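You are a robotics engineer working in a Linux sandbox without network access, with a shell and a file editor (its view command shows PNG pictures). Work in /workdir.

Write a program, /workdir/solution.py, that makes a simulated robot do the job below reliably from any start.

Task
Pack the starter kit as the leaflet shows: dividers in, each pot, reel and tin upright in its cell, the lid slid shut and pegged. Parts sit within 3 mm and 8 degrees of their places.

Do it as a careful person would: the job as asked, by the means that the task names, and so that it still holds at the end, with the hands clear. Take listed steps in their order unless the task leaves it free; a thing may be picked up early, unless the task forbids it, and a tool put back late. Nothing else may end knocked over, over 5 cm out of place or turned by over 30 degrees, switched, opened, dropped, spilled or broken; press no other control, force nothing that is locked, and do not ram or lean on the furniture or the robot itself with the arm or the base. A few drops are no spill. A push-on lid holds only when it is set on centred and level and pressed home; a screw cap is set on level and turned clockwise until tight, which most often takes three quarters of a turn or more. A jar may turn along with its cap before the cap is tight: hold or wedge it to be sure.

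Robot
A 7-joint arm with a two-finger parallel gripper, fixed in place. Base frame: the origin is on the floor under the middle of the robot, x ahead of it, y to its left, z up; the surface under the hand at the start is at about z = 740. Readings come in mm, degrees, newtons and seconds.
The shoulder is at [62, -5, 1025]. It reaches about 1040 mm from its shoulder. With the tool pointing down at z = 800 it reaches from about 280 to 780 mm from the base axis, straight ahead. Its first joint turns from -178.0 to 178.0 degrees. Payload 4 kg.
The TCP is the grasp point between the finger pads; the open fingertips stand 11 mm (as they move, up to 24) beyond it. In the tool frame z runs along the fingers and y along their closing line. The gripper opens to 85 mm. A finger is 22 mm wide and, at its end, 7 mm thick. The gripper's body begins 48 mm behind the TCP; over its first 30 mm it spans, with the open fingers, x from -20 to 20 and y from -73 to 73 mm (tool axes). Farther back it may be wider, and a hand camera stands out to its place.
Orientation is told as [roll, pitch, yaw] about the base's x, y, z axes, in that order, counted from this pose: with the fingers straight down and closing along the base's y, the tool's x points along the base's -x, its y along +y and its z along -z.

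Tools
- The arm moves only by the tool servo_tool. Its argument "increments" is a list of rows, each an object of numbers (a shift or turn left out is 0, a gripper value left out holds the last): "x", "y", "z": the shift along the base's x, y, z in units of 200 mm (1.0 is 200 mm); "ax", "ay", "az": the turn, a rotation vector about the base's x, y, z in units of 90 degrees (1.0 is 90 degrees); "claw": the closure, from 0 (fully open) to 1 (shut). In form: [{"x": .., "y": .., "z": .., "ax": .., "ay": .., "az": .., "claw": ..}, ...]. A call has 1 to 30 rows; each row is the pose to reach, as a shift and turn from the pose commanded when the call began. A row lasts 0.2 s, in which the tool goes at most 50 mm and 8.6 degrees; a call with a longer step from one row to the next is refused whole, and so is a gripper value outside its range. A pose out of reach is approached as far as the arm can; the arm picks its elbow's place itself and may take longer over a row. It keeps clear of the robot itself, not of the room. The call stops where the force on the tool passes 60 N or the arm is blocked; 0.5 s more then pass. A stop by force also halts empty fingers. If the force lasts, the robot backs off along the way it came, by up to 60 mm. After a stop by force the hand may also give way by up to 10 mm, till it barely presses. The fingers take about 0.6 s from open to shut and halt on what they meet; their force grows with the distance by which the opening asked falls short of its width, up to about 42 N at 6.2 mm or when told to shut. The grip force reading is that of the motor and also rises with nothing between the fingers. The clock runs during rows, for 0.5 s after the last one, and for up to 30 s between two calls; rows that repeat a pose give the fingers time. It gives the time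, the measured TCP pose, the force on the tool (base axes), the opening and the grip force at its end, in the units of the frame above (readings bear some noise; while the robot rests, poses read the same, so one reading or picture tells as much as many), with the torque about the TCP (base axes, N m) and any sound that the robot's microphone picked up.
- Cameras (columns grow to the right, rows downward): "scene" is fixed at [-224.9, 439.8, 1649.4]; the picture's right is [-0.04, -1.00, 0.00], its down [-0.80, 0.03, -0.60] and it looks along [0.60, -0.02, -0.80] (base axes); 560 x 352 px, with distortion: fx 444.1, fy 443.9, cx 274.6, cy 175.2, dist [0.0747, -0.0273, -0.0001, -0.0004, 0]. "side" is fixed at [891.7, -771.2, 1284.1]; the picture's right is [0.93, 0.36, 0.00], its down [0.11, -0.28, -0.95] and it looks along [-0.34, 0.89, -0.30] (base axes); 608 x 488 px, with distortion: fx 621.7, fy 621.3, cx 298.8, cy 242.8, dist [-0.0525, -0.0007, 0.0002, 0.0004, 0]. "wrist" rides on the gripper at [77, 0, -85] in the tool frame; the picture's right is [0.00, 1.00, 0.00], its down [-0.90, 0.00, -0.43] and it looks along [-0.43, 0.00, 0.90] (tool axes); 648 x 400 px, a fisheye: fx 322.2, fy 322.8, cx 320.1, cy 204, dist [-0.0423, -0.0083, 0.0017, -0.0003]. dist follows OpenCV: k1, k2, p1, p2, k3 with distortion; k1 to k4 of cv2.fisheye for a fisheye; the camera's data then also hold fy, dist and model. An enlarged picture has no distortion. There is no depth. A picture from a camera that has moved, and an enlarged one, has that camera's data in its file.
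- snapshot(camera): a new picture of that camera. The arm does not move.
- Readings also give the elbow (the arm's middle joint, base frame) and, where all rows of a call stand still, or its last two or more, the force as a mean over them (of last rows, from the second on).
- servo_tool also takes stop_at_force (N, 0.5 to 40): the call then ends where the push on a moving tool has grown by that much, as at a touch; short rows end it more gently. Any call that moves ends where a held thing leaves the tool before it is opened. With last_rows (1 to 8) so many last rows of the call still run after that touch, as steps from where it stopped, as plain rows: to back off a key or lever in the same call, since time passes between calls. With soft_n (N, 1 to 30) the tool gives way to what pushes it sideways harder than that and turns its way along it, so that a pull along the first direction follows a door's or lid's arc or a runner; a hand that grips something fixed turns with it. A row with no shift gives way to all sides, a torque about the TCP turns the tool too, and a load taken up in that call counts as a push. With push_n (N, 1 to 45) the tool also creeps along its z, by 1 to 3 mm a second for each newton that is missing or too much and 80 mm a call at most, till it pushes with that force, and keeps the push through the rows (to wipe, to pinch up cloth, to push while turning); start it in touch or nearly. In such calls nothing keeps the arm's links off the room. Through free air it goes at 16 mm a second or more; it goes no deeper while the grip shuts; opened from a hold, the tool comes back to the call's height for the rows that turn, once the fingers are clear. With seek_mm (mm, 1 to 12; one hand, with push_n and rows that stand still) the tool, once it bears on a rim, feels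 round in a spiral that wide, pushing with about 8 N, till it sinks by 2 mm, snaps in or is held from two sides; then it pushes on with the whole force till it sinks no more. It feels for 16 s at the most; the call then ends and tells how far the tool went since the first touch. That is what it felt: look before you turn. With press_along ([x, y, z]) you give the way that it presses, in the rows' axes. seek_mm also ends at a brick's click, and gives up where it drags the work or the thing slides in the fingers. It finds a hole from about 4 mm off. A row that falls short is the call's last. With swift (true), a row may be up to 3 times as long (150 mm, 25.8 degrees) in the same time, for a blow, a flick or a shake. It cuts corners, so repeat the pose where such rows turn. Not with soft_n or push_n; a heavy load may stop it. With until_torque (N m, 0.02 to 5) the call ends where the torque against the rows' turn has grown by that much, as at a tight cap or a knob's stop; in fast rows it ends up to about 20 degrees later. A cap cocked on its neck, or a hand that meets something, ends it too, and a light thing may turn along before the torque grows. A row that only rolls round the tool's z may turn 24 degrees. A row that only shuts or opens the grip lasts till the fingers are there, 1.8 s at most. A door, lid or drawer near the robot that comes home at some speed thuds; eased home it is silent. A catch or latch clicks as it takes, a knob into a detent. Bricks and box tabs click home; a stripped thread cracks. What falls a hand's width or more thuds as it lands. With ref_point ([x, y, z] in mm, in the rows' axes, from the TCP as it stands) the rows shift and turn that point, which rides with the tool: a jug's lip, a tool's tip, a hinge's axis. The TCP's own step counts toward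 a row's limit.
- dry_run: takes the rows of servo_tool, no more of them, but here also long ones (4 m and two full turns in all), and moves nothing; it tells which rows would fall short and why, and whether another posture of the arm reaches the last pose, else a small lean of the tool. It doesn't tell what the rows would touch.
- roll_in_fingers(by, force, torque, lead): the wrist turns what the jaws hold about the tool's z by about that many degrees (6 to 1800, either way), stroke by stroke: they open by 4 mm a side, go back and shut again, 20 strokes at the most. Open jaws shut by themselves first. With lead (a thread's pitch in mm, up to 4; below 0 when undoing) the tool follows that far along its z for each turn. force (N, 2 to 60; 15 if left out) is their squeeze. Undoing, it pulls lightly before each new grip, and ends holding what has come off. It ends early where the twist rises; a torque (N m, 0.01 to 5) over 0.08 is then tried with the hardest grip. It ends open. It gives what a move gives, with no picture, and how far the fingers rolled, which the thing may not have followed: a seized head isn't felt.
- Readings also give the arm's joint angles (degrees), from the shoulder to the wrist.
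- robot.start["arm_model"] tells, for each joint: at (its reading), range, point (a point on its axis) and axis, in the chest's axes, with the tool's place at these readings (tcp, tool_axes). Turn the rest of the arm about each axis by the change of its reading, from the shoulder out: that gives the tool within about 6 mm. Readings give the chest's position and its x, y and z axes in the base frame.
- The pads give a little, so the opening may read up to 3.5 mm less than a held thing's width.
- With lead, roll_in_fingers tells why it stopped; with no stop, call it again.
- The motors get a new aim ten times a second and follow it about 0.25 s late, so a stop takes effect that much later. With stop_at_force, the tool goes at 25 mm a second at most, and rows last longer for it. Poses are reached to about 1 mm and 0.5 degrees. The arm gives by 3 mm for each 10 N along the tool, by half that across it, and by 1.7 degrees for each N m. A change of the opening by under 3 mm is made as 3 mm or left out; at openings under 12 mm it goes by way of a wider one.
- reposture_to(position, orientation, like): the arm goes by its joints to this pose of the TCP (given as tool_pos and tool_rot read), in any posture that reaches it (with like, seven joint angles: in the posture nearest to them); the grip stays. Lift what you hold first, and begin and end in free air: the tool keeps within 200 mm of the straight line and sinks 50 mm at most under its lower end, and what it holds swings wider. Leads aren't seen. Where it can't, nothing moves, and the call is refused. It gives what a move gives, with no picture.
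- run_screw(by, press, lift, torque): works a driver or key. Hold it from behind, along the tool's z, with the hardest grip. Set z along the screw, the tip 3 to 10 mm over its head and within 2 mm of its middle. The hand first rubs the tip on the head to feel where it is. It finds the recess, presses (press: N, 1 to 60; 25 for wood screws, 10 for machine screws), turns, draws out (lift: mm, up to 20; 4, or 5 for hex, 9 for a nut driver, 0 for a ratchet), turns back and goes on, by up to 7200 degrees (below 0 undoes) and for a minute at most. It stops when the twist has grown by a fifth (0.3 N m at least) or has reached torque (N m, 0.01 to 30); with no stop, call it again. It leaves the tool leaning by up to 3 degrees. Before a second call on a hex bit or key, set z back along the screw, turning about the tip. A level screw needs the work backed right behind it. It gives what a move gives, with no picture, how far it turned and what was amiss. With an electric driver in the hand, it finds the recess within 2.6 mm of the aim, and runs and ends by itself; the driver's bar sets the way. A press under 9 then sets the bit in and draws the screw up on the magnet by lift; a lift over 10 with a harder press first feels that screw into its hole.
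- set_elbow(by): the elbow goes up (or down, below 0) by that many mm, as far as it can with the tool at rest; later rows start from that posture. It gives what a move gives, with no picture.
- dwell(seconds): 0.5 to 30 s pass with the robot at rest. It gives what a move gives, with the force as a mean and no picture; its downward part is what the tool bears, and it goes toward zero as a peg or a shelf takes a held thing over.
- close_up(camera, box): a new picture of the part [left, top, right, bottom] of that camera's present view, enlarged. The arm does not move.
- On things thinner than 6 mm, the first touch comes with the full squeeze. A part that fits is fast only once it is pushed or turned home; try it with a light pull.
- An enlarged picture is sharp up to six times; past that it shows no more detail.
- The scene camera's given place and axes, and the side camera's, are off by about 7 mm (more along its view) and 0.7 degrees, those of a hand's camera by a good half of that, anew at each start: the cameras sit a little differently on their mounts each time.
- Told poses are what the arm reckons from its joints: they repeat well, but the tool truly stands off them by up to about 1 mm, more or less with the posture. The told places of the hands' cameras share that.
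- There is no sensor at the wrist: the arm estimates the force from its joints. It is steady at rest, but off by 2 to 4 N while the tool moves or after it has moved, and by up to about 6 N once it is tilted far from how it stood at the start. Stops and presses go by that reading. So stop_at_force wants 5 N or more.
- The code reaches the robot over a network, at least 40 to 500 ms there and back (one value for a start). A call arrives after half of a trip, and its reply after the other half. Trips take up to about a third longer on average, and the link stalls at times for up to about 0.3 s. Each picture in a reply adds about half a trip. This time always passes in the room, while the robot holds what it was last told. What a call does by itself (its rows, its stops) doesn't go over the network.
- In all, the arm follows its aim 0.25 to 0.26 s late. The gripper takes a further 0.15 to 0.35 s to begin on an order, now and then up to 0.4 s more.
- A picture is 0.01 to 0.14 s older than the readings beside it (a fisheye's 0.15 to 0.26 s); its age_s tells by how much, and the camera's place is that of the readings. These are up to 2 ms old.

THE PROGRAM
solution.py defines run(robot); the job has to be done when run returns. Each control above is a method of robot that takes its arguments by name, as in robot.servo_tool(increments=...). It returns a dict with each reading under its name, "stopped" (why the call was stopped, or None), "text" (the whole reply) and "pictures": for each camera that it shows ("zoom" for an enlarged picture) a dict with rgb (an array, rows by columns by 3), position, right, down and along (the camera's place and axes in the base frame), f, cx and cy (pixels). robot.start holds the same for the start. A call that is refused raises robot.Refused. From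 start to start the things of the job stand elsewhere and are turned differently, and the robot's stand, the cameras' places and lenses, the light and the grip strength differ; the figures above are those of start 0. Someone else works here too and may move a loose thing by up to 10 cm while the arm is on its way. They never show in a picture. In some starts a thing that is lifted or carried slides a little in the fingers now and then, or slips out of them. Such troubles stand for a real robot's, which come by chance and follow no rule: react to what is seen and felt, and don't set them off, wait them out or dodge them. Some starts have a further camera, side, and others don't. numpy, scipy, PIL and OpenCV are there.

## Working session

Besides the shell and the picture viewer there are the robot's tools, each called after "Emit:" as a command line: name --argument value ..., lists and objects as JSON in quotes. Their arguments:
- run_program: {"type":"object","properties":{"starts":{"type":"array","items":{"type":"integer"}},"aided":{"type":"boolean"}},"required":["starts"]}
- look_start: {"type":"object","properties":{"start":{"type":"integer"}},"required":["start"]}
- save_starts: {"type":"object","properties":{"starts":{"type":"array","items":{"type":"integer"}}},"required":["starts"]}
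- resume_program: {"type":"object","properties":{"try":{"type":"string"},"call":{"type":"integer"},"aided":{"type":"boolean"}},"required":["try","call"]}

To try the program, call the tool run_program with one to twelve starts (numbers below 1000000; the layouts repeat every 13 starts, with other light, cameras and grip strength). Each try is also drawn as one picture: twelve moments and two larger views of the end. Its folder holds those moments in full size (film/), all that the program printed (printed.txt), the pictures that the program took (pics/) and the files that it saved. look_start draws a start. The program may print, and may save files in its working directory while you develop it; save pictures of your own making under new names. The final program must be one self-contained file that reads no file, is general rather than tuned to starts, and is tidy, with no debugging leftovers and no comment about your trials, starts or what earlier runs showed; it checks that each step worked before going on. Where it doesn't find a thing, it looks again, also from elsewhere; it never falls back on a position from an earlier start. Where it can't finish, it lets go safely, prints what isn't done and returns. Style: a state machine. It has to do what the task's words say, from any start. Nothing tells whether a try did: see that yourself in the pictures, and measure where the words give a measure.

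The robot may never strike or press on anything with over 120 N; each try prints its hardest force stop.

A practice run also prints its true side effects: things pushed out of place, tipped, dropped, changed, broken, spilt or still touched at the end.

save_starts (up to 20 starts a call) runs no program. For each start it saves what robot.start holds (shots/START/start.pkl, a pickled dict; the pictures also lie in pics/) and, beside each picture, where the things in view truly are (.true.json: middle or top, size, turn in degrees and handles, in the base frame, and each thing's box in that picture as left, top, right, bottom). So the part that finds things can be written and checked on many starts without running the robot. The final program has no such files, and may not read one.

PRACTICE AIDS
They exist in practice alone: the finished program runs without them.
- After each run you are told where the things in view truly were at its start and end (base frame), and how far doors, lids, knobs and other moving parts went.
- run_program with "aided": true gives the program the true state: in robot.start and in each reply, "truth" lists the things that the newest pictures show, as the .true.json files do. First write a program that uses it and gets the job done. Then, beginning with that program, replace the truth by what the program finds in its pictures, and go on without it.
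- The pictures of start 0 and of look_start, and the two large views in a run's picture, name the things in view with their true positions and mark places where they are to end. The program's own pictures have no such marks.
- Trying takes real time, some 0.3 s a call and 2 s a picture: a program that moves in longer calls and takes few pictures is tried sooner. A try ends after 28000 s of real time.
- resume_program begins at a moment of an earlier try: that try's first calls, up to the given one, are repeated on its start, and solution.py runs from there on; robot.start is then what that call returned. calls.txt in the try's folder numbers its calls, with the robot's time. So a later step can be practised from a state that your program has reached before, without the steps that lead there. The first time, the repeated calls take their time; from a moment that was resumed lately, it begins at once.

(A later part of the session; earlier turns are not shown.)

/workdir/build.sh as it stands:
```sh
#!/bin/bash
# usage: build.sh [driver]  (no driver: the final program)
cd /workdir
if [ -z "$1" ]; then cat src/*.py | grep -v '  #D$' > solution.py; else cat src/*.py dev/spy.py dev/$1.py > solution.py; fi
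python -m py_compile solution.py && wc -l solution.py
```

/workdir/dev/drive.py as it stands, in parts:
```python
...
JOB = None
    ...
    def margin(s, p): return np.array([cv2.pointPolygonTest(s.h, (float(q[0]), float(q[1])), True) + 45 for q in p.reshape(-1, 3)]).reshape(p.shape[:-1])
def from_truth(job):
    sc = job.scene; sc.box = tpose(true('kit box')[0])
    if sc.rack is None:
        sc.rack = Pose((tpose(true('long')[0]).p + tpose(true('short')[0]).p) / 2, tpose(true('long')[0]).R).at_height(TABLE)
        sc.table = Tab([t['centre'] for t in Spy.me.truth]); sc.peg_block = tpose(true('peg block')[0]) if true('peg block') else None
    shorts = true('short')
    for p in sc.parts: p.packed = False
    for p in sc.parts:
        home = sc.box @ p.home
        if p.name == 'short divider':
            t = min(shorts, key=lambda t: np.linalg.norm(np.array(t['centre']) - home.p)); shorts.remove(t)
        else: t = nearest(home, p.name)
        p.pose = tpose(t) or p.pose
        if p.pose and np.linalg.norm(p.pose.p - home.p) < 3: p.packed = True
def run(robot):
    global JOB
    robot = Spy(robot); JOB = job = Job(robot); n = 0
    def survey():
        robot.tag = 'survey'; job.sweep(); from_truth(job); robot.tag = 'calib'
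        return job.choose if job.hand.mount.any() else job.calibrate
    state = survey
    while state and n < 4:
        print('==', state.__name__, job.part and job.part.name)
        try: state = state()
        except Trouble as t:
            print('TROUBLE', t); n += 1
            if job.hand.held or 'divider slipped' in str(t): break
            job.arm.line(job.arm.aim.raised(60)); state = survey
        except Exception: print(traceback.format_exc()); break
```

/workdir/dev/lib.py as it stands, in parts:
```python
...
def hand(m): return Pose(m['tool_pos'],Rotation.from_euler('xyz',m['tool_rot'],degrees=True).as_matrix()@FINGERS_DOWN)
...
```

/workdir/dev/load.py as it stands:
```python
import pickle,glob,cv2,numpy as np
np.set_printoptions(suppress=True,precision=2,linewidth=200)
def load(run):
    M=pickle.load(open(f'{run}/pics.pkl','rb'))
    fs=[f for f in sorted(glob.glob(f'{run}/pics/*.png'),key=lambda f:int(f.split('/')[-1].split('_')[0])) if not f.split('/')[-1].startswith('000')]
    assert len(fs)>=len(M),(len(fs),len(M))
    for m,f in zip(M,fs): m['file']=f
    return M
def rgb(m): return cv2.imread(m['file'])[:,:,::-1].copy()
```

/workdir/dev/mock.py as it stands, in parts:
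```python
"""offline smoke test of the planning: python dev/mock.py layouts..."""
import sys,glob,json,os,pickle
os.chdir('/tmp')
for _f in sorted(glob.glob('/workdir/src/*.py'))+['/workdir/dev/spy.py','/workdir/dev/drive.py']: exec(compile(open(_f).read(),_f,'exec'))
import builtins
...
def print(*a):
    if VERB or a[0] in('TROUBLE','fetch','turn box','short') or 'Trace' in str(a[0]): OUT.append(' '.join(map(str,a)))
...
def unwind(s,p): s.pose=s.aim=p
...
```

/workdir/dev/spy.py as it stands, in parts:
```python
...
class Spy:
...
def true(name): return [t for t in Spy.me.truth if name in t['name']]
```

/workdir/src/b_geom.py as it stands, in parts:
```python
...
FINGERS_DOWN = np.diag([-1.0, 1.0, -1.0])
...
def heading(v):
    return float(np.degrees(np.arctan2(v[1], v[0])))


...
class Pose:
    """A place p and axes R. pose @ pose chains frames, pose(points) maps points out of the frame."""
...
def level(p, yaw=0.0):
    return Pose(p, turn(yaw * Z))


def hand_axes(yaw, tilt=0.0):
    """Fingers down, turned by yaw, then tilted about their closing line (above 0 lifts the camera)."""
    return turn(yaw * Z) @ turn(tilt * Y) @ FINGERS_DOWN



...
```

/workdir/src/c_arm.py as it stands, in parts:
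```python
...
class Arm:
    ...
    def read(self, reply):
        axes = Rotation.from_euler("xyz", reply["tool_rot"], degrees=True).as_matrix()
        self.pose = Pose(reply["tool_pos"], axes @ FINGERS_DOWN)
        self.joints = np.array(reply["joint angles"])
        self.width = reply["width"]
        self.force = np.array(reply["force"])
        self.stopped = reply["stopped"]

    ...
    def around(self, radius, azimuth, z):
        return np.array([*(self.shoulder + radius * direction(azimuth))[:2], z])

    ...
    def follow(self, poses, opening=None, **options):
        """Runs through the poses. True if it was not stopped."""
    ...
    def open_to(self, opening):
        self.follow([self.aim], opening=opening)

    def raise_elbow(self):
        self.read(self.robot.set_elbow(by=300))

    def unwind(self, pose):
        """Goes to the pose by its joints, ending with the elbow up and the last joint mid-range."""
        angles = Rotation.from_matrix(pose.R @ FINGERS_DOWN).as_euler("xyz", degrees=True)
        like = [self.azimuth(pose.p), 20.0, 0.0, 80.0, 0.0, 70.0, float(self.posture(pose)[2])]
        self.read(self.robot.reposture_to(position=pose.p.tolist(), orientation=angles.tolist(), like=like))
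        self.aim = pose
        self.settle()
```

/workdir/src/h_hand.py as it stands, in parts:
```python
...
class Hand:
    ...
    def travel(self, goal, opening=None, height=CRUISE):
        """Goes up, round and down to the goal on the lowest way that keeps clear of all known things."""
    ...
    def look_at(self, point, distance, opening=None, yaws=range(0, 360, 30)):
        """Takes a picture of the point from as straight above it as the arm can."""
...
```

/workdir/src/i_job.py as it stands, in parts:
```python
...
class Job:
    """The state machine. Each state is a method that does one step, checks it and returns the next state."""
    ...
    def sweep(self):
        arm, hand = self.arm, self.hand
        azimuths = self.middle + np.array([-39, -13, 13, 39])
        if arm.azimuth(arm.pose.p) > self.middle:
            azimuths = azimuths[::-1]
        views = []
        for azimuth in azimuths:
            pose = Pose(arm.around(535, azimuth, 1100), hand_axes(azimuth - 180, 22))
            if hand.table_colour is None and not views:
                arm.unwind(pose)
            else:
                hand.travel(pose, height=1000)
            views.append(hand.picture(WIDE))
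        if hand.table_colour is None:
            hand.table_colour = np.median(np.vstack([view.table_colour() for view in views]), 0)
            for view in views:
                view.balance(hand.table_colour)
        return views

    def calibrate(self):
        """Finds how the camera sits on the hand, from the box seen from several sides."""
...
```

```bash
cd /workdir && python - <<'E'
import re
s=open('src/i_job.py').read()
s=s.replace("""        views = []
        for azimuth in azimuths:
            pose = Pose(arm.around(535, azimuth, 1100), hand_axes(azimuth - 180, 22))
            if hand.table_colour is None and not views:
                arm.unwind(pose)
            else:
                hand.travel(pose, height=1000)
""","""        views = []
        for azimuth in azimuths:
            pose = Pose(arm.around(535, azimuth, 1100), hand_axes(azimuth - 180, 22))
            if hand.table_colour is None and not views:
                arm.open_to(0)
                arm.unwind(pose)
            else:
                hand.travel(pose, opening=None if hand.held else 0, height=1000)
""")
open('src/i_job.py','w').write(s)
d=open('dev/drive.py').read()
open('dev/helpers.py','w').write(d[:d.index('def run(robot)')])
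open('dev/drive.py','w').write(d[d.index('def run(robot)'):])
open('dev/collect.py','w').write('''
def run(robot):
    global JOB
    robot = Spy(robot); JOB = job = Job(robot); hand = job.hand
    robot.tag = 'survey'; job.sweep(); from_truth(job); robot.tag = 'calib'
    try:
        job.calibrate()
    except Trouble as t: print('TROUBLE', t); return
    for name, d in (('short div', 240), ('locking', 170), ('tin', 170), ('white', 170)):
        robot.tag = name
        try: hand.look_at(np.array(true(name)[0]['centre']), d, 0)
        except Trouble as t: print('TROUBLE', name, t)
''')
b=open('build.sh').read().replace('dev/spy.py dev/$1.py','dev/spy.py dev/helpers.py dev/$1.py')
open('build.sh','w').write(b)
m=open('dev/mock.py').read().replace("'/workdir/dev/spy.py',","'/workdir/dev/spy.py','/workdir/dev/helpers.py',")
open('dev/mock.py','w').write(m)
E
./build.sh collect
```

```text
1718 solution.py
```

Emit:
run_program --starts '[39,40,41,42,43,44,45]' --aided true

```text
start 39: the program crashed; ended at 21 s after 10 calls; force stops 0; side effects: none; picture: runs/014_start39/film.png
truly, at the start (base frame, mm): kit box middle [493.0, 476.0, 771.0], turned 50.0 degrees; long divider middle [594.0, 287.0, 759.0], turned -54.0 degrees; short divider middle [507.0, 223.0, 759.0], turned -54.0 degrees; short divider middle [536.0, 244.0, 759.0], turned -54.0 degrees; short divider middle [565.0, 265.0, 759.0], turned -54.0 degrees; red bead pot middle [437.0, 582.0, 760.0], turned -34.0 degrees; yellow bead pot middle [194.0, 477.0, 760.0], turned -61.0 degrees; green bead pot middle [260.0, 786.0, 760.0], turned -126.0 degrees; purple bead pot middle [348.0, 519.0, 760.0], turned 90.0 degrees; pink bead pot middle [209.0, 629.0, 760.0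], turned -156.0 degrees; white thread reel middle [279.0, 449.0, 760.0], turned 38.0 degrees; blue thread reel middle [311.0, 610.0, 760.0], turned -22.0 degrees; clasp tin middle [254.0, 692.0, 759.0], turned -173.0 degrees; sliding lid middle [745.0, 323.0, 752.0], turned -46.0 degrees; locking peg middle [308.0, 411.0, 756.0], turned -111.0 degrees; divider rack middle [551.0, 255.0, 746.0], turned -54.0 degrees
truly, at the end (base frame, mm): kit box middle [493.0, 476.0, 771.0], turned 50.0 degrees; long divider middle [594.0, 287.0, 759.0], turned -54.0 degrees; short divider middle [507.0, 223.0, 759.0], turned -54.0 degrees; short divider middle [536.0, 244.0, 759.0], turned -54.0 degrees; short divider middle [565.0, 265.0, 759.0], turned -54.0 degrees; red bead pot middle [437.0, 582.0, 760.0], turned -34.0 degrees; yellow bead pot middle [194.0, 477.0, 760.0], turned -61.0 degrees; green bead pot middle [260.0, 786.0, 760.0], turned -126.0 degrees; purple bead pot middle [348.0, 519.0, 760.0], turned 90.0 degrees; pink bead pot middle [209.0, 629.0, 760.0], turned -156.0 degrees; white thread reel middle [279.0, 449.0, 760.0], turned 38.0 degrees; blue thread reel middle [311.0, 610.0, 760.0], turned -22.0 degrees; clasp tin middle [254.0, 692.0, 759.0], turned -173.0 degrees; sliding lid middle [745.0, 323.0, 752.0], turned -46.0 degrees; locking peg middle [308.0, 411.0, 756.0], turned -111.0 degrees
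Traceback (most recent call last):
  File "solution.py", line 1713, in run
    job.calibrate()
    ~~~~~~~~~~~~~^^
  File "solution.py", line 1221, in calibrate
    (pose,), = hand.choose("look at the box", options, FULL_OPENING, want=25, least=12)
               ~~~~~~~~~~~^^^^^^^^^^^^^^^^^^^^^^^^^^^^^^^^^^^^^^^^^^^^^^^^^^^^^^^^^^^^^
  File "solution.py", line 1057, in choose
    ranked = self.rank(options, opening, **rules)
  File "solution.py", line 1048, in rank
    gaps = clearance(poses, hand_balls(opening), self.scene.obstacles([self.held, *but]))
  File "solution.py", line 696, in clearance
    gaps = np.minimum(gaps, body.distance(points))
                            ^^^^^^^^^^^^^
AttributeError: 'Tab' object has no attribute 'distance'

start 40: the program crashed; ended at 21 s after 11 calls; force stops 0; side effects: none; picture: runs/014_start40/film.png
truly, at the start (base frame, mm): kit box middle [596.0, 362.0, 771.0], turned -14.0 degrees; long divider middle [744.0, 141.0, 759.0], turned -51.0 degrees; short divider middle [660.0, 73.0, 759.0], turned -51.0 degrees; short divider middle [688.0, 96.0, 759.0], turned -51.0 degrees; short divider middle [716.0, 118.0, 759.0], turned -51.0 degrees; red bead pot middle [263.0, 672.0, 760.0], turned 154.0 degrees; yellow bead pot middle [368.0, 322.0, 760.0], turned -42.0 degrees; green bead pot middle [469.0, 486.0, 760.0], turned 157.0 degrees; purple bead pot middle [396.0, 589.0, 760.0], turned -107.0 degrees; pink bead pot middle [273.0, 470.0, 760.0], turned -94.0 degrees; white thread reel middle [361.0, 764.0, 760.0], turned 138.0 degrees; blue thread reel middle [325.0, 514.0, 760.0], turned 68.0 degrees; clasp tin middle [409.0, 456.0, 759.0], turned -117.0 degrees; sliding lid middle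 [917.0, 192.0, 752.0], turned 165.0 degrees; locking peg middle [776.0, 10.0, 756.0], turned 116.0 degrees; peg block middle [516.0, 219.0, 751.0], turned -45.0 degrees
truly, at the end (base frame, mm): kit box middle [596.0, 362.0, 771.0], turned -14.0 degrees; long divider middle [744.0, 141.0, 759.0], turned -51.0 degrees; short divider middle [660.0, 73.0, 759.0], turned -51.0 degrees; short divider middle [688.0, 96.0, 759.0], turned -51.0 degrees; short divider middle [716.0, 118.0, 759.0], turned -51.0 degrees; red bead pot middle [263.0, 672.0, 760.0], turned 154.0 degrees; yellow bead pot middle [368.0, 322.0, 760.0], turned -42.0 degrees; green bead pot middle [469.0, 486.0, 760.0], turned 157.0 degrees; purple bead pot middle [396.0, 589.0, 760.0], turned -107.0 degrees; pink bead pot middle [273.0, 470.0, 760.0], turned -94.0 degrees; white thread reel middle [361.0, 764.0, 760.0], turned 138.0 degrees; blue thread reel middle [325.0, 514.0, 760.0], turned 68.0 degrees; clasp tin middle [409.0, 456.0, 759.0], turned -117.0 degrees; sliding lid middle [917.0, 192.0, 752.0], turned 165.0 degrees; locking peg middle [776.0, 10.0, 756.0], turned 116.0 degrees
Traceback (most recent call last):
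  File "solution.py", line 1713, in run
    job.calibrate()
    ~~~~~~~~~~~~~^^
  File "solution.py", line 1221, in calibrate
    (pose,), = hand.choose("look at the box", options, FULL_OPENING, want=25, least=12)
               ~~~~~~~~~~~^^^^^^^^^^^^^^^^^^^^^^^^^^^^^^^^^^^^^^^^^^^^^^^^^^^^^^^^^^^^^
  File "solution.py", line 1057, in choose
    ranked = self.rank(options, opening, **rules)
  File "solution.py", line 1048, in rank
    gaps = clearance(poses, hand_balls(opening), self.scene.obstacles([self.held, *but]))
  File "solution.py", line 696, in clearance
    gaps = np.minimum(gaps, body.distance(points))
                            ^^^^^^^^^^^^^
AttributeError: 'Tab' object has no attribute 'distance'

start 41: the program crashed; ended at 2 s after 2 calls; force stops 0; side effects: none; picture: runs/014_start41/film.png
truly, at the start (base frame, mm): kit box middle [504.0, 472.0, 771.0], turned -52.0 degrees; long divider middle [711.0, 220.0, 759.0], turned -48.0 degrees; short divider middle [630.0, 148.0, 759.0], turned -48.0 degrees; short divider middle [657.0, 172.0, 759.0], turned -48.0 degrees; short divider middle [684.0, 196.0, 759.0], turned -48.0 degrees; red bead pot middle [446.0, 715.0, 760.0], turned 54.0 degrees; yellow bead pot middle [299.0, 469.0, 760.0], turned -113.0 degrees; green bead pot middle [512.0, 682.0, 760.0], turned 170.0 degrees; purple bead pot middle [369.0, 406.0, 760.0], turned 104.0 degrees; pink bead pot middle [206.0, 655.0, 760.0], turned -150.0 degrees; white thread reel middle [253.0, 577.0, 760.0], turned 140.0 degrees; blue thread reel middle [311.0, 758.0, 760.0], turned -70.0 degrees; clasp tin middle [314.0, 607.0, 759.0], turned 30.0 degrees; sliding lid middle [799.0, 337.0, 752.0], turned 137.0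 degrees; locking peg middle [568.0, 328.0, 756.0], turned -136.0 degrees
truly, at the end (base frame, mm): kit box middle [504.0, 472.0, 771.0], turned -52.0 degrees; long divider middle [711.0, 220.0, 759.0], turned -48.0 degrees; short divider middle [630.0, 148.0, 759.0], turned -48.0 degrees; short divider middle [657.0, 172.0, 759.0], turned -48.0 degrees; short divider middle [684.0, 196.0, 759.0], turned -48.0 degrees; red bead pot middle [446.0, 715.0, 760.0], turned 54.0 degrees; yellow bead pot middle [299.0, 469.0, 760.0], turned -113.0 degrees; green bead pot middle [512.0, 682.0, 760.0], turned 170.0 degrees; purple bead pot middle [369.0, 406.0, 760.0], turned 104.0 degrees; pink bead pot middle [206.0, 655.0, 760.0], turned -150.0 degrees; white thread reel middle [253.0, 577.0, 760.0], turned 140.0 degrees; blue thread reel middle [311.0, 758.0, 760.0], turned -70.0 degrees; clasp tin middle [314.0, 607.0, 759.0], turned 30.0 degrees; sliding lid middle [799.0, 337.0, 752.0], turned 137.0 degrees; locking peg middle [568.0, 328.0, 756.0], turned -136.0 degrees
Traceback (most recent call last):
  File "solution.py", line 1711, in run
    robot.tag = 'survey'; job.sweep(); from_truth(job); robot.tag = 'calib'
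                          ~~~~~~~~~^^
  File "solution.py", line 1201, in sweep
    arm.unwind(pose)
    ~~~~~~~~~~^^^^^^
  File "solution.py", line 240, in unwind
    self.read(self.robot.reposture_to(position=pose.p.tolist(), orientation=angles.tolist(), like=like))
              ~~~~~~~~~~~~~~~~~~~~~~~^^^^^^^^^^^^^^^^^^^^^^^^^^^^^^^^^^^^^^^^^^^^^^^^^^^^^^^^^^^^^^^^^^
  File "solution.py", line 1657, in f
    r = getattr(s.r, n)(**k); s.truth = r.get('truth', s.truth); s.truth = s.truth + [t for t in s.known if t['name'] not in [u['name'] for u in s.truth]]; s.known = s.truth; s.last = r; s.n += 1
Refused: it found no way there; nothing moved

start 42: the program crashed; ended at 2 s after 2 calls; force stops 0; side effects: none; picture: runs/014_start42/film.png
truly, at the start (base frame, mm): kit box middle [437.0, 300.0, 771.0], turned 135.0 degrees; long divider middle [586.0, 110.0, 759.0], turned -73.0 degrees; short divider middle [482.0, 79.0, 759.0], turned -73.0 degrees; short divider middle [517.0, 89.0, 759.0], turned -73.0 degrees; short divider middle [551.0, 100.0, 759.0], turned -73.0 degrees; red bead pot middle [142.0, 395.0, 760.0], turned -45.0 degrees; yellow bead pot middle [598.0, 385.0, 760.0], turned 55.0 degrees; green bead pot middle [97.0, 622.0, 760.0], turned 61.0 degrees; purple bead pot middle [264.0, 490.0, 760.0], turned -39.0 degrees; pink bead pot middle [223.0, 401.0, 760.0], turned 128.0 degrees; white thread reel middle [290.0, 554.0, 760.0], turned -20.0 degrees; blue thread reel middle [455.0, 520.0, 760.0], turned 49.0 degrees; clasp tin middle [257.0, 325.0, 759.0], turned 48.0 degrees; sliding lid middle [784.0, 154.0, 752.0], turned 125.0 degrees; locking peg middle [646.0, 325.0, 756.0], turned -54.0 degrees
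truly, at the end (base frame, mm): kit box middle [437.0, 300.0, 771.0], turned 135.0 degrees; long divider middle [586.0, 110.0, 759.0], turned -73.0 degrees; short divider middle [482.0, 79.0, 759.0], turned -73.0 degrees; short divider middle [517.0, 89.0, 759.0], turned -73.0 degrees; short divider middle [551.0, 100.0, 759.0], turned -73.0 degrees; red bead pot middle [142.0, 395.0, 760.0], turned -45.0 degrees; yellow bead pot middle [598.0, 385.0, 760.0], turned 55.0 degrees; green bead pot middle [97.0, 622.0, 760.0], turned 61.0 degrees; purple bead pot middle [264.0, 490.0, 760.0], turned -39.0 degrees; pink bead pot middle [223.0, 401.0, 760.0], turned 128.0 degrees; white thread reel middle [290.0, 554.0, 760.0], turned -20.0 degrees; blue thread reel middle [455.0, 520.0, 760.0], turned 49.0 degrees; clasp tin middle [257.0, 325.0, 759.0], turned 48.0 degrees; sliding lid middle [784.0, 154.0, 752.0], turned 125.0 degrees; locking peg middle [646.0, 325.0, 756.0], turned -54.0 degrees
Traceback (most recent call last):
  File "solution.py", line 1711, in run
    robot.tag = 'survey'; job.sweep(); from_truth(job); robot.tag = 'calib'
                          ~~~~~~~~~^^
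  File "solution.py", line 1201, in sweep
    arm.unwind(pose)
    ~~~~~~~~~~^^^^^^
  File "solution.py", line 240, in unwind
    self.read(self.robot.reposture_to(position=pose.p.tolist(), orientation=angles.tolist(), like=like))
              ~~~~~~~~~~~~~~~~~~~~~~~^^^^^^^^^^^^^^^^^^^^^^^^^^^^^^^^^^^^^^^^^^^^^^^^^^^^^^^^^^^^^^^^^^
  File "solution.py", line 1657, in f
    r = getattr(s.r, n)(**k); s.truth = r.get('truth', s.truth); s.truth = s.truth + [t for t in s.known if t['name'] not in [u['name'] for u in s.truth]]; s.known = s.truth; s.last = r; s.n += 1
Refused: it found no way there; nothing moved

start 43: the program crashed; ended at 18 s after 9 calls; force stops 0; side effects: none; picture: runs/014_start43/film.png
truly, at the start (base frame, mm): kit box middle [503.0, 519.0, 771.0], turned -51.0 degrees; long divider middle [617.0, 284.0, 759.0], turned -54.0 degrees; short divider middle [530.0, 220.0, 759.0], turned -54.0 degrees; short divider middle [559.0, 242.0, 759.0], turned -54.0 degrees; short divider middle [588.0, 263.0, 759.0], turned -54.0 degrees; red bead pot middle [277.0, 612.0, 760.0], turned 44.0 degrees; yellow bead pot middle [449.0, 400.0, 760.0], turned 140.0 degrees; green bead pot middle [163.0, 616.0, 760.0], turned -176.0 degrees; purple bead pot middle [247.0, 850.0, 760.0], turned -100.0 degrees; pink bead pot middle [312.0, 659.0, 760.0], turned 148.0 degrees; white thread reel middle [246.0, 745.0, 760.0], turned -119.0 degrees; blue thread reel middle [400.0, 714.0, 760.0], turned 97.0 degrees; clasp tin middle [318.0, 395.0, 759.0], turned 166.0 degrees; sliding lid middle [720.0, 351.0, 752.0], turned 138.0 degrees; locking peg middle [269.0, 514.0, 756.0], turned -16.0 degrees; peg block middle [375.0, 361.0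, 751.0], turned -45.0 degrees
truly, at the end (base frame, mm): kit box middle [503.0, 519.0, 771.0], turned -51.0 degrees; long divider middle [617.0, 284.0, 759.0], turned -54.0 degrees; short divider middle [530.0, 220.0, 759.0], turned -54.0 degrees; short divider middle [559.0, 242.0, 759.0], turned -54.0 degrees; short divider middle [588.0, 263.0, 759.0], turned -54.0 degrees; red bead pot middle [277.0, 612.0, 760.0], turned 44.0 degrees; yellow bead pot middle [449.0, 400.0, 760.0], turned 140.0 degrees; green bead pot middle [163.0, 616.0, 760.0], turned -176.0 degrees; purple bead pot middle [247.0, 850.0, 760.0], turned -100.0 degrees; pink bead pot middle [312.0, 659.0, 760.0], turned 148.0 degrees; white thread reel middle [246.0, 745.0, 760.0], turned -119.0 degrees; blue thread reel middle [400.0, 714.0, 760.0], turned 97.0 degrees; clasp tin middle [318.0, 395.0, 759.0], turned 166.0 degrees; sliding lid middle [720.0, 351.0, 752.0], turned 138.0 degrees; locking peg middle [269.0, 514.0, 756.0], turned -16.0 degrees; divider rack middle [574.0, 252.0, 746.0], turned -54.0 degrees
Traceback (most recent call last):
  File "solution.py", line 1713, in run
    job.calibrate()
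    ~~~~~~~~~~~~~^^
  File "solution.py", line 1221, in calibrate
    (pose,), = hand.choose("look at the box", options, FULL_OPENING, want=25, least=12)
               ~~~~~~~~~~~^^^^^^^^^^^^^^^^^^^^^^^^^^^^^^^^^^^^^^^^^^^^^^^^^^^^^^^^^^^^^
  File "solution.py", line 1057, in choose
    ranked = self.rank(options, opening, **rules)
  File "solution.py", line 1048, in rank
    gaps = clearance(poses, hand_balls(opening), self.scene.obstacles([self.held, *but]))
  File "solution.py", line 696, in clearance
    gaps = np.minimum(gaps, body.distance(points))
                            ^^^^^^^^^^^^^
AttributeError: 'Tab' object has no attribute 'distance'

start 44: the program crashed; ended at 18 s after 11 calls; force stops 0; side effects: none; picture: runs/014_start44/film.png
truly, at the start (base frame, mm): kit box middle [463.0, 376.0, 771.0], turned -44.0 degrees; long divider middle [655.0, 149.0, 759.0], turned -27.0 degrees; short divider middle [606.0, 52.0, 759.0], turned -27.0 degrees; short divider middle [623.0, 84.0, 759.0], turned -27.0 degrees; short divider middle [639.0, 116.0, 759.0], turned -27.0 degrees; red bead pot middle [354.0, 317.0, 760.0], turned 62.0 degrees; yellow bead pot middle [93.0, 534.0, 760.0], turned -5.0 degrees; green bead pot middle [162.0, 573.0, 760.0], turned 152.0 degrees; purple bead pot middle [527.0, 487.0, 760.0], turned -47.0 degrees; pink bead pot middle [227.0, 445.0, 760.0], turned 23.0 degrees; white thread reel middle [248.0, 537.0, 760.0], turned 37.0 degrees; blue thread reel middle [397.0, 638.0, 760.0], turned -27.0 degrees; clasp tin middle [490.0, 556.0, 759.0], turned -12.0 degrees; sliding lid middle [799.0, 229.0, 752.0], turned -44.0 degrees; locking peg middle [583.0, 482.0, 756.0], turned -159.0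 degrees
truly, at the end (base frame, mm): kit box middle [463.0, 376.0, 771.0], turned -44.0 degrees; long divider middle [655.0, 149.0, 759.0], turned -27.0 degrees; short divider middle [606.0, 52.0, 759.0], turned -27.0 degrees; short divider middle [623.0, 84.0, 759.0], turned -27.0 degrees; short divider middle [639.0, 116.0, 759.0], turned -27.0 degrees; red bead pot middle [354.0, 317.0, 760.0], turned 62.0 degrees; yellow bead pot middle [93.0, 534.0, 760.0], turned -5.0 degrees; green bead pot middle [162.0, 573.0, 760.0], turned 152.0 degrees; purple bead pot middle [527.0, 487.0, 760.0], turned -47.0 degrees; pink bead pot middle [227.0, 445.0, 760.0], turned 23.0 degrees; white thread reel middle [248.0, 537.0, 760.0], turned 37.0 degrees; blue thread reel middle [397.0, 638.0, 760.0], turned -27.0 degrees; clasp tin middle [490.0, 556.0, 759.0], turned -12.0 degrees; sliding lid middle [799.0, 229.0, 752.0], turned -44.0 degrees; locking peg middle [583.0, 482.0, 756.0], turned -159.0 degrees; divider rack middle [631.0, 100.0, 746.0], turned -27.0 degrees
Traceback (most recent call last):
  File "solution.py", line 1713, in run
    job.calibrate()
    ~~~~~~~~~~~~~^^
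  File "solution.py", line 1221, in calibrate
    (pose,), = hand.choose("look at the box", options, FULL_OPENING, want=25, least=12)
               ~~~~~~~~~~~^^^^^^^^^^^^^^^^^^^^^^^^^^^^^^^^^^^^^^^^^^^^^^^^^^^^^^^^^^^^^
  File "solution.py", line 1057, in choose
    ranked = self.rank(options, opening, **rules)
  File "solution.py", line 1048, in rank
    gaps = clearance(poses, hand_balls(opening), self.scene.obstacles([self.held, *but]))
  File "solution.py", line 696, in clearance
    gaps = np.minimum(gaps, body.distance(points))
                            ^^^^^^^^^^^^^
AttributeError: 'Tab' object has no attribute 'distance'

start 45: the program crashed; ended at 18 s after 9 calls; force stops 0; side effects: none; picture: runs/014_start45/film.png
truly, at the start (base frame, mm): kit box middle [462.0, 365.0, 771.0], turned 129.0 degrees; long divider middle [653.0, 177.0, 759.0], turned -42.0 degrees; short divider middle [580.0, 97.0, 759.0], turned -42.0 degrees; short divider middle [604.0, 123.0, 759.0], turned -42.0 degrees; short divider middle [628.0, 150.0, 759.0], turned -42.0 degrees; red bead pot middle [283.0, 652.0, 760.0], turned -124.0 degrees; yellow bead pot middle [345.0, 606.0, 760.0], turned 116.0 degrees; green bead pot middle [240.0, 421.0, 760.0], turned 21.0 degrees; purple bead pot middle [247.0, 548.0, 760.0], turned 87.0 degrees; pink bead pot middle [596.0, 389.0, 760.0], turned 63.0 degrees; white thread reel middle [166.0, 659.0, 760.0], turned 31.0 degrees; blue thread reel middle [307.0, 326.0, 760.0], turned 159.0 degrees; clasp tin middle [195.0, 489.0, 759.0], turned 86.0 degrees; sliding lid middle [770.0, 227.0, 752.0], turned -50.0 degrees; locking peg middle [397.0, 528.0, 756.0], turned 80.0 degrees; divider rack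 middle [616.0, 137.0, 746.0], turned -42.0 degrees
truly, at the end (base frame, mm): kit box middle [462.0, 365.0, 771.0], turned 129.0 degrees; long divider middle [653.0, 177.0, 759.0], turned -42.0 degrees; short divider middle [580.0, 97.0, 759.0], turned -42.0 degrees; short divider middle [604.0, 123.0, 759.0], turned -42.0 degrees; short divider middle [628.0, 150.0, 759.0], turned -42.0 degrees; red bead pot middle [283.0, 652.0, 760.0], turned -124.0 degrees; yellow bead pot middle [345.0, 606.0, 760.0], turned 116.0 degrees; green bead pot middle [240.0, 421.0, 760.0], turned 21.0 degrees; purple bead pot middle [247.0, 548.0, 760.0], turned 87.0 degrees; pink bead pot middle [596.0, 389.0, 760.0], turned 63.0 degrees; white thread reel middle [166.0, 659.0, 760.0], turned 31.0 degrees; blue thread reel middle [307.0, 326.0, 760.0], turned 159.0 degrees; clasp tin middle [195.0, 489.0, 759.0], turned 86.0 degrees; sliding lid middle [770.0, 227.0, 752.0], turned -50.0 degrees; locking peg middle [397.0, 528.0, 756.0], turned 80.0 degrees
Traceback (most recent call last):
  File "solution.py", line 1713, in run
    job.calibrate()
    ~~~~~~~~~~~~~^^
  File "solution.py", line 1221, in calibrate
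    (pose,), = hand.choose("look at the box", options, FULL_OPENING, want=25, least=12)
               ~~~~~~~~~~~^^^^^^^^^^^^^^^^^^^^^^^^^^^^^^^^^^^^^^^^^^^^^^^^^^^^^^^^^^^^^
  File "solution.py", line 1057, in choose
    ranked = self.rank(options, opening, **rules)
  File "solution.py", line 1048, in rank
    gaps = clearance(poses, hand_balls(opening), self.scene.obstacles([self.held, *but]))
  File "solution.py", line 696, in clearance
    gaps = np.minimum(gaps, body.distance(points))
                            ^^^^^^^^^^^^^
AttributeError: 'Tab' object has no attribute 'distance'
```

```bash
cd /workdir && for k in 39 40 41 42 43 44 45; do echo == $k; head -3 runs/014_start$k/calls.txt | cut -c1-420; done; python - <<'E'
import pickle,numpy as np
np.set_printoptions(suppress=True,precision=0,linewidth=200)
for k in list(range(26))+[100,101,102,103,5004,5005,77006]:
    s=pickle.load(open(f'/workdir/shots/{k}/start.pkl','rb')); print(k,k%13,np.array(s['tool_pos']),np.array(s['tool_rot']),np.array(s['joint angles']),np.array(s['chest position']))
print([ (a) for a in s['arm_model']['range']])
E
```

```text
== 39
1 1.4 s servo_tool
2 9.7 s reposture_to
3 9.9 s close_up
== 40
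1 1.6 s servo_tool
2 9.6 s reposture_to
3 9.7 s close_up
== 41
1 1.5 s servo_tool
== 42
1 1.6 s servo_tool
== 43
1 1.4 s servo_tool
2 8.4 s reposture_to
3 8.5 s close_up
== 44
1 1.8 s servo_tool
2 7.4 s reposture_to
3 7.5 s close_up
== 45
1 1.6 s servo_tool
2 9.0 s reposture_to
3 9.1 s close_up
0 0 [ 483.  249. 1034.] [ 0.  0. -0.] [ 16.  28. -23.  75.  11.  80. 141.] [  -0.   -0. 1025.]
1 1 [ 166.  391. 1101.] [0. 0. 0.] [ 74.  13.  -0.  82.   0.  86. 105.] [   0.    0. 1025.]
2 2 [ 255.  362. 1035.] [-0.  0.  0.] [ 61.  15.  -1.  91.   0.  74. 118.] [  -0.   -0. 1025.]
3 3 [ 431.  159. 1098.] [0. 0. 0.] [-20.  23. -64.  81.  21.  89. 136.] [  -0.   -0. 1025.]
4 4 [ 478.  229. 1007.] [ 0.  0. -0.] [  9.  28. -32.  81.  15.  75. 138.] [  -0.    0. 1025.]
5 5 [ 454.   75. 1044.] [-0. -0.  0.] [-33.  25. -64.  90.  23.  79. 146.] [   0.    0. 1025.]
6 6 [ 420.  221. 1086.] [ 0. -0.  0.] [ 10.  18. -30.  81.   9.  84. 140.] [  -0.   -0. 1025.]
7 7 [ 95. 426. 994.] [0. 0. 0.] [84. 19. -2. 93.  1. 68. 94.] [   0.   -0. 1025.]
8 8 [ 155.  433. 1013.] [0. 0. 0.] [ 74.  20.  -5.  88.   2.  72. 101.] [   0.   -0. 1025.]
9 9 [ 424.  178. 1059.] [0. 0. 0.] [  0.  16. -34.  88.   9.  79. 145.] [  -0.   -0. 1025.]
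10 10 [ 428.  169. 1080.] [0. 0. 0.] [  1.  16. -31.  85.   8.  82. 148.] [  -0.    0. 1025.]
11 11 [140. 438. 999.] [0. 0. 0.] [ 80.  21.   0.  90.  -0.  70. 101.] [   0.   -0. 1025.]
12 12 [ 460.   -2. 1032.] [ 0. -0.  0.] [  54.   37.   94.   95.  -37.   88. -138.] [   0.    0. 1025.]
13 0 [ 427.  171. 1098.] [0. 0. 0.] [  3.  15. -29.  82.   7.  85. 148.] [   0.   -0. 1025.]
14 1 [ 459.   24. 1088.] [ 0. -0.  0.] [-45.  37. -91.  83.  38.  96. 139.] [  -0.   -0. 1025.]
15 2 [ 440.  135. 1091.] [ 0. -0.  0.] [-24.  24. -67.  83.  22.  88. 139.] [   0.   -0. 1025.]
16 3 [ 150.  345. 1099.] [0. 0. 0.] [ 75.   6.  -0.  90.   0.  84. 105.] [   0.   -0. 1025.]
17 4 [ 229.  399. 1077.] [0. 0. 0.] [ 65.  17.  -2.  81.   1.  82. 112.] [  -0.    0. 1025.]
18 5 [ 388.  350. 1025.] [0. 0. 0.] [ 48.  24.   2.  79.  -1.  76. 134.] [   0.    0. 1025.]
19 6 [ 441.  318. 1050.] [0. 0. 0.] [ 39.  26.  -1.  72.   1.  82. 140.] [  -0.   -0. 1025.]
20 7 [  22.  459. 1057.] [0. 0. 0.] [94. 21. -1. 78.  0. 81. 85.] [  -0.   -0. 1025.]
21 8 [159. 431. 998.] [0. 0. 0.] [ 76.  21.  -2.  90.   1.  69. 102.] [   0.   -0. 1025.]
22 9 [  23.  421. 1004.] [-0.  0. -0.] [94. 18. -0. 93.  0. 69. 85.] [  -0.   -0. 1025.]
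23 10 [ 186.  406. 1067.] [0. 0. 0.] [ 72.  16.  -0.  84.   0.  80. 107.] [  -0.   -0. 1025.]
24 11 [ 364.  281. 1017.] [ 0.  0. -0.] [ 37.  16.  -7.  93.   2.  71. 135.] [   0.   -0. 1025.]
25 12 [ 287.  359. 1020.] [0. 0. 0.] [ 57.  17.  -0.  91.   0.  72. 122.] [   0.    0. 1025.]
100 9 [ 220.  306. 1103.] [ 0. -0. -0.] [ 62.   4.   0.  91.   0.  84. 118.] [  -0.    0. 1025.]
101 10 [ 435.  102. 1087.] [ 0. -0.  0.] [-34.  25. -75.  86.  24.  87. 140.] [   0.    0. 1025.]
102 11 [ 413.  203. 1104.] [0. 0. 0.] [  7.  15. -31.  80.   8.  86. 143.] [   0.    0. 1025.]
103 12 [ 447.  108. 1104.] [ 0. -0.  0.] [-29.  24. -68.  81.  22.  90. 142.] [  -0.   -0. 1025.]
5004 12 [ 460.   -5. 1045.] [ 0. -0.  0.] [  54.   34.   90.   93.  -34.   87. -142.] [  -0.   -0. 1025.]
5005 0 [ 354.  282. 1033.] [0. 0. 0.] [ 38.  15.  -8.  92.   2.  73. 134.] [   0.    0. 1025.]
77006 7 [  76.  424. 1072.] [0. 0. 0.] [87. 16. -1. 83.  0. 81. 92.] [  -0.   -0. 1025.]
[[-175.0, 175.0], [-126.0, 126.0], [-175.0, 175.0], [2.0, 145.0], [-175.0, 175.0], [-117.0, 117.0], [-175.0, 175.0]]
```

```bash
cd /workdir && python - <<'E'
s=open('src/c_arm.py').read()
s=s[:s.index('    def unwind(self, pose):')]+'''    def unwind(self, opening):
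        """Turns the hand on the spot till the last joint is mid-range, and brings the elbow up."""
        twists = np.linspace(0, self.joints[6], 2 + int(abs(self.joints[6]) / 7.5))
        self.follow([self.aim @ level((0, 0, 0), twist) for twist in twists[1:]], opening)
        self.raise_elbow()
'''
open('src/c_arm.py','w').write(s)
s=open('src/i_job.py').read()
s=s.replace("""        views = []
        for azimuth in azimuths:
            pose = Pose(arm.around(535, azimuth, 1100), hand_axes(azimuth - 180, 22))
            if hand.table_colour is None and not views:
                arm.open_to(0)
                arm.unwind(pose)
            else:
                hand.travel(pose, opening=None if hand.held else 0, height=1000)
""","""        views = []
        for azimuth in azimuths:
            pose = Pose(arm.around(535, azimuth, 1100), hand_axes(azimuth - 180, 22))
            hand.travel(pose, opening=None if hand.held else 0, height=1000)
""")
open('src/i_job.py','w').write(s)
s=open('dev/helpers.py').read()
s=s.replace("def from_truth","Tab.distance = lambda s, p: np.full(p.shape[:-1], np.inf)\ndef from_truth")
open('dev/helpers.py','w').write(s)
s=open('dev/collect.py').read()
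s=s.replace("    robot.tag = 'survey'; job.sweep();","    print(job.arm.joints); job.arm.unwind(0); print(job.arm.joints); robot.tag = 'survey'; job.sweep(); print(job.arm.joints);")
open('dev/collect.py','w').write(s)
E
python - <<'E'
exec(open('/workdir/dev/lib.py').read())
P=Pose((0,0,0),FINGERS_DOWN)@level((0,0,0),30); print(heading((P.R@FINGERS_DOWN)[:,0]))
E
./build.sh collect
```

```text
-29.999999999999996
1712 solution.py
```

Emit:
run_program --starts '[12,41]' --aided true

```text
start 12: the program ran to its end; ended at 63 s after 37 calls; force stops 0; side effects: none; picture: runs/015_start12/film.png
truly, at the start (base frame, mm): kit box middle [538.0, 285.0, 771.0], turned -40.0 degrees; long divider middle [729.0, 52.0, 759.0], turned -25.0 degrees; short divider middle [683.0, -46.0, 759.0], turned -25.0 degrees; short divider middle [698.0, -13.0, 759.0], turned -25.0 degrees; short divider middle [714.0, 20.0, 759.0], turned -25.0 degrees; red bead pot middle [314.0, 398.0, 760.0], turned 126.0 degrees; yellow bead pot middle [470.0, 586.0, 760.0], turned -48.0 degrees; green bead pot middle [315.0, 503.0, 760.0], turned 169.0 degrees; purple bead pot middle [414.0, 540.0, 760.0], turned -106.0 degrees; pink bead pot middle [480.0, 665.0, 760.0], turned 71.0 degrees; white thread reel middle [549.0, 512.0, 760.0], turned -75.0 degrees; blue thread reel middle [374.0, 451.0, 760.0], turned -78.0 degrees; clasp tin middle [307.0, 301.0, 759.0], turned 126.0 degrees; sliding lid middle [954.0, 156.0, 752.0], turned 149.0 degrees; locking peg middle [571.0, 451.0, 756.0], turned 141.0 degrees; peg block middle [516.0, 148.0, 751.0], turned -45.0 degrees
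truly, at the end (base frame, mm): kit box middle [538.0, 285.0, 771.0], turned -40.0 degrees; long divider middle [729.0, 52.0, 759.0], turned -25.0 degrees; short divider middle [683.0, -46.0, 759.0], turned -25.0 degrees; short divider middle [698.0, -13.0, 759.0], turned -25.0 degrees; short divider middle [714.0, 20.0, 759.0], turned -25.0 degrees; red bead pot middle [314.0, 398.0, 760.0], turned 126.0 degrees; yellow bead pot middle [470.0, 586.0, 760.0], turned -48.0 degrees; green bead pot middle [315.0, 503.0, 760.0], turned 169.0 degrees; purple bead pot middle [414.0, 540.0, 760.0], turned -106.0 degrees; pink bead pot middle [480.0, 665.0, 760.0], turned 71.0 degrees; white thread reel middle [549.0, 512.0, 760.0], turned -75.0 degrees; blue thread reel middle [374.0, 451.0, 760.0], turned -78.0 degrees; clasp tin middle [307.0, 301.0, 759.0], turned 126.0 degrees; sliding lid middle [954.0, 156.0, 752.0], turned 149.0 degrees; locking peg middle [571.0, 451.0, 756.0], turned 141.0 degrees; starter kit leaflet middle [786.0, 492.0, 873.0], turned -45.0 degrees

start 41: the program ran to its end; ended at 66 s after 35 calls; force stops 0; side effects: none; picture: runs/015_start41/film.png
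truly, at the start (base frame, mm): kit box middle [504.0, 472.0, 771.0], turned -52.0 degrees; long divider middle [711.0, 220.0, 759.0], turned -48.0 degrees; short divider middle [630.0, 148.0, 759.0], turned -48.0 degrees; short divider middle [657.0, 172.0, 759.0], turned -48.0 degrees; short divider middle [684.0, 196.0, 759.0], turned -48.0 degrees; red bead pot middle [446.0, 715.0, 760.0], turned 54.0 degrees; yellow bead pot middle [299.0, 469.0, 760.0], turned -113.0 degrees; green bead pot middle [512.0, 682.0, 760.0], turned 170.0 degrees; purple bead pot middle [369.0, 406.0, 760.0], turned 104.0 degrees; pink bead pot middle [206.0, 655.0, 760.0], turned -150.0 degrees; white thread reel middle [253.0, 577.0, 760.0], turned 140.0 degrees; blue thread reel middle [311.0, 758.0, 760.0], turned -70.0 degrees; clasp tin middle [314.0, 607.0, 759.0], turned 30.0 degrees; sliding lid middle [799.0, 337.0, 752.0], turned 137.0 degrees; locking peg middle [568.0, 328.0, 756.0], turned -136.0 degrees
truly, at the end (base frame, mm): kit box middle [504.0, 472.0, 771.0], turned -52.0 degrees; long divider middle [711.0, 220.0, 759.0], turned -48.0 degrees; short divider middle [630.0, 148.0, 759.0], turned -48.0 degrees; short divider middle [657.0, 172.0, 759.0], turned -48.0 degrees; short divider middle [684.0, 196.0, 759.0], turned -48.0 degrees; red bead pot middle [446.0, 715.0, 760.0], turned 54.0 degrees; yellow bead pot middle [299.0, 469.0, 760.0], turned -113.0 degrees; green bead pot middle [512.0, 682.0, 760.0], turned 170.0 degrees; purple bead pot middle [369.0, 406.0, 760.0], turned 104.0 degrees; pink bead pot middle [206.0, 655.0, 760.0], turned -150.0 degrees; white thread reel middle [253.0, 577.0, 760.0], turned 140.0 degrees; blue thread reel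 middle [311.0, 758.0, 760.0], turned -70.0 degrees; clasp tin middle [314.0, 607.0, 759.0], turned 30.0 degrees; sliding lid middle [799.0, 337.0, 752.0], turned 137.0 degrees; locking peg middle [568.0, 328.0, 756.0], turned -136.0 degrees; peg block middle [481.0, 325.0, 751.0], turned -45.0 degrees
```

```bash
cd /workdir && cat runs/015_start12/log.txt runs/015_start41/log.txt | cut -c1-200; cat >> dev/collect.py <<'E'
E
sed -i "s/^def run(robot):/def run(robot):/" dev/collect.py
```

```text
[0 0s] [  54.2   37.1   93.5   95.2  -37.2   87.9 -138.3]
[2 6s] [ 34.5  16.2  46.   94.6 -12.   74.3 -28.3]
[11 18s] [77.9 14.7  5.3 83.5 -2.  59.8  1.7]
[25 42s] calib [-0.6 -2.3  3.  -0.  -0.2 -0.1] [0.98, 0.95, 0.96, 0.99, 0.92, 0.63] err [ 1.1 -0.4  0. ] 0.4
[0 0s] [92.7 18.3 -8.8 84.1  2.8 77.8 78.3]
[2 2s] [92.9 18.3 -8.5 84.1  2.8 77.9 74.2]
[11 18s] [32.3 15.  25.1 84.3 -9.3 60.   7.6]
[24 44s] calib [-3.1 -2.9  4.5 -0.1  0.3 -0.5] [0.91, 0.87, 0.89, 0.99, 0.82, 0.98] err [-0.2 -0.6  0. ] 0.4
```

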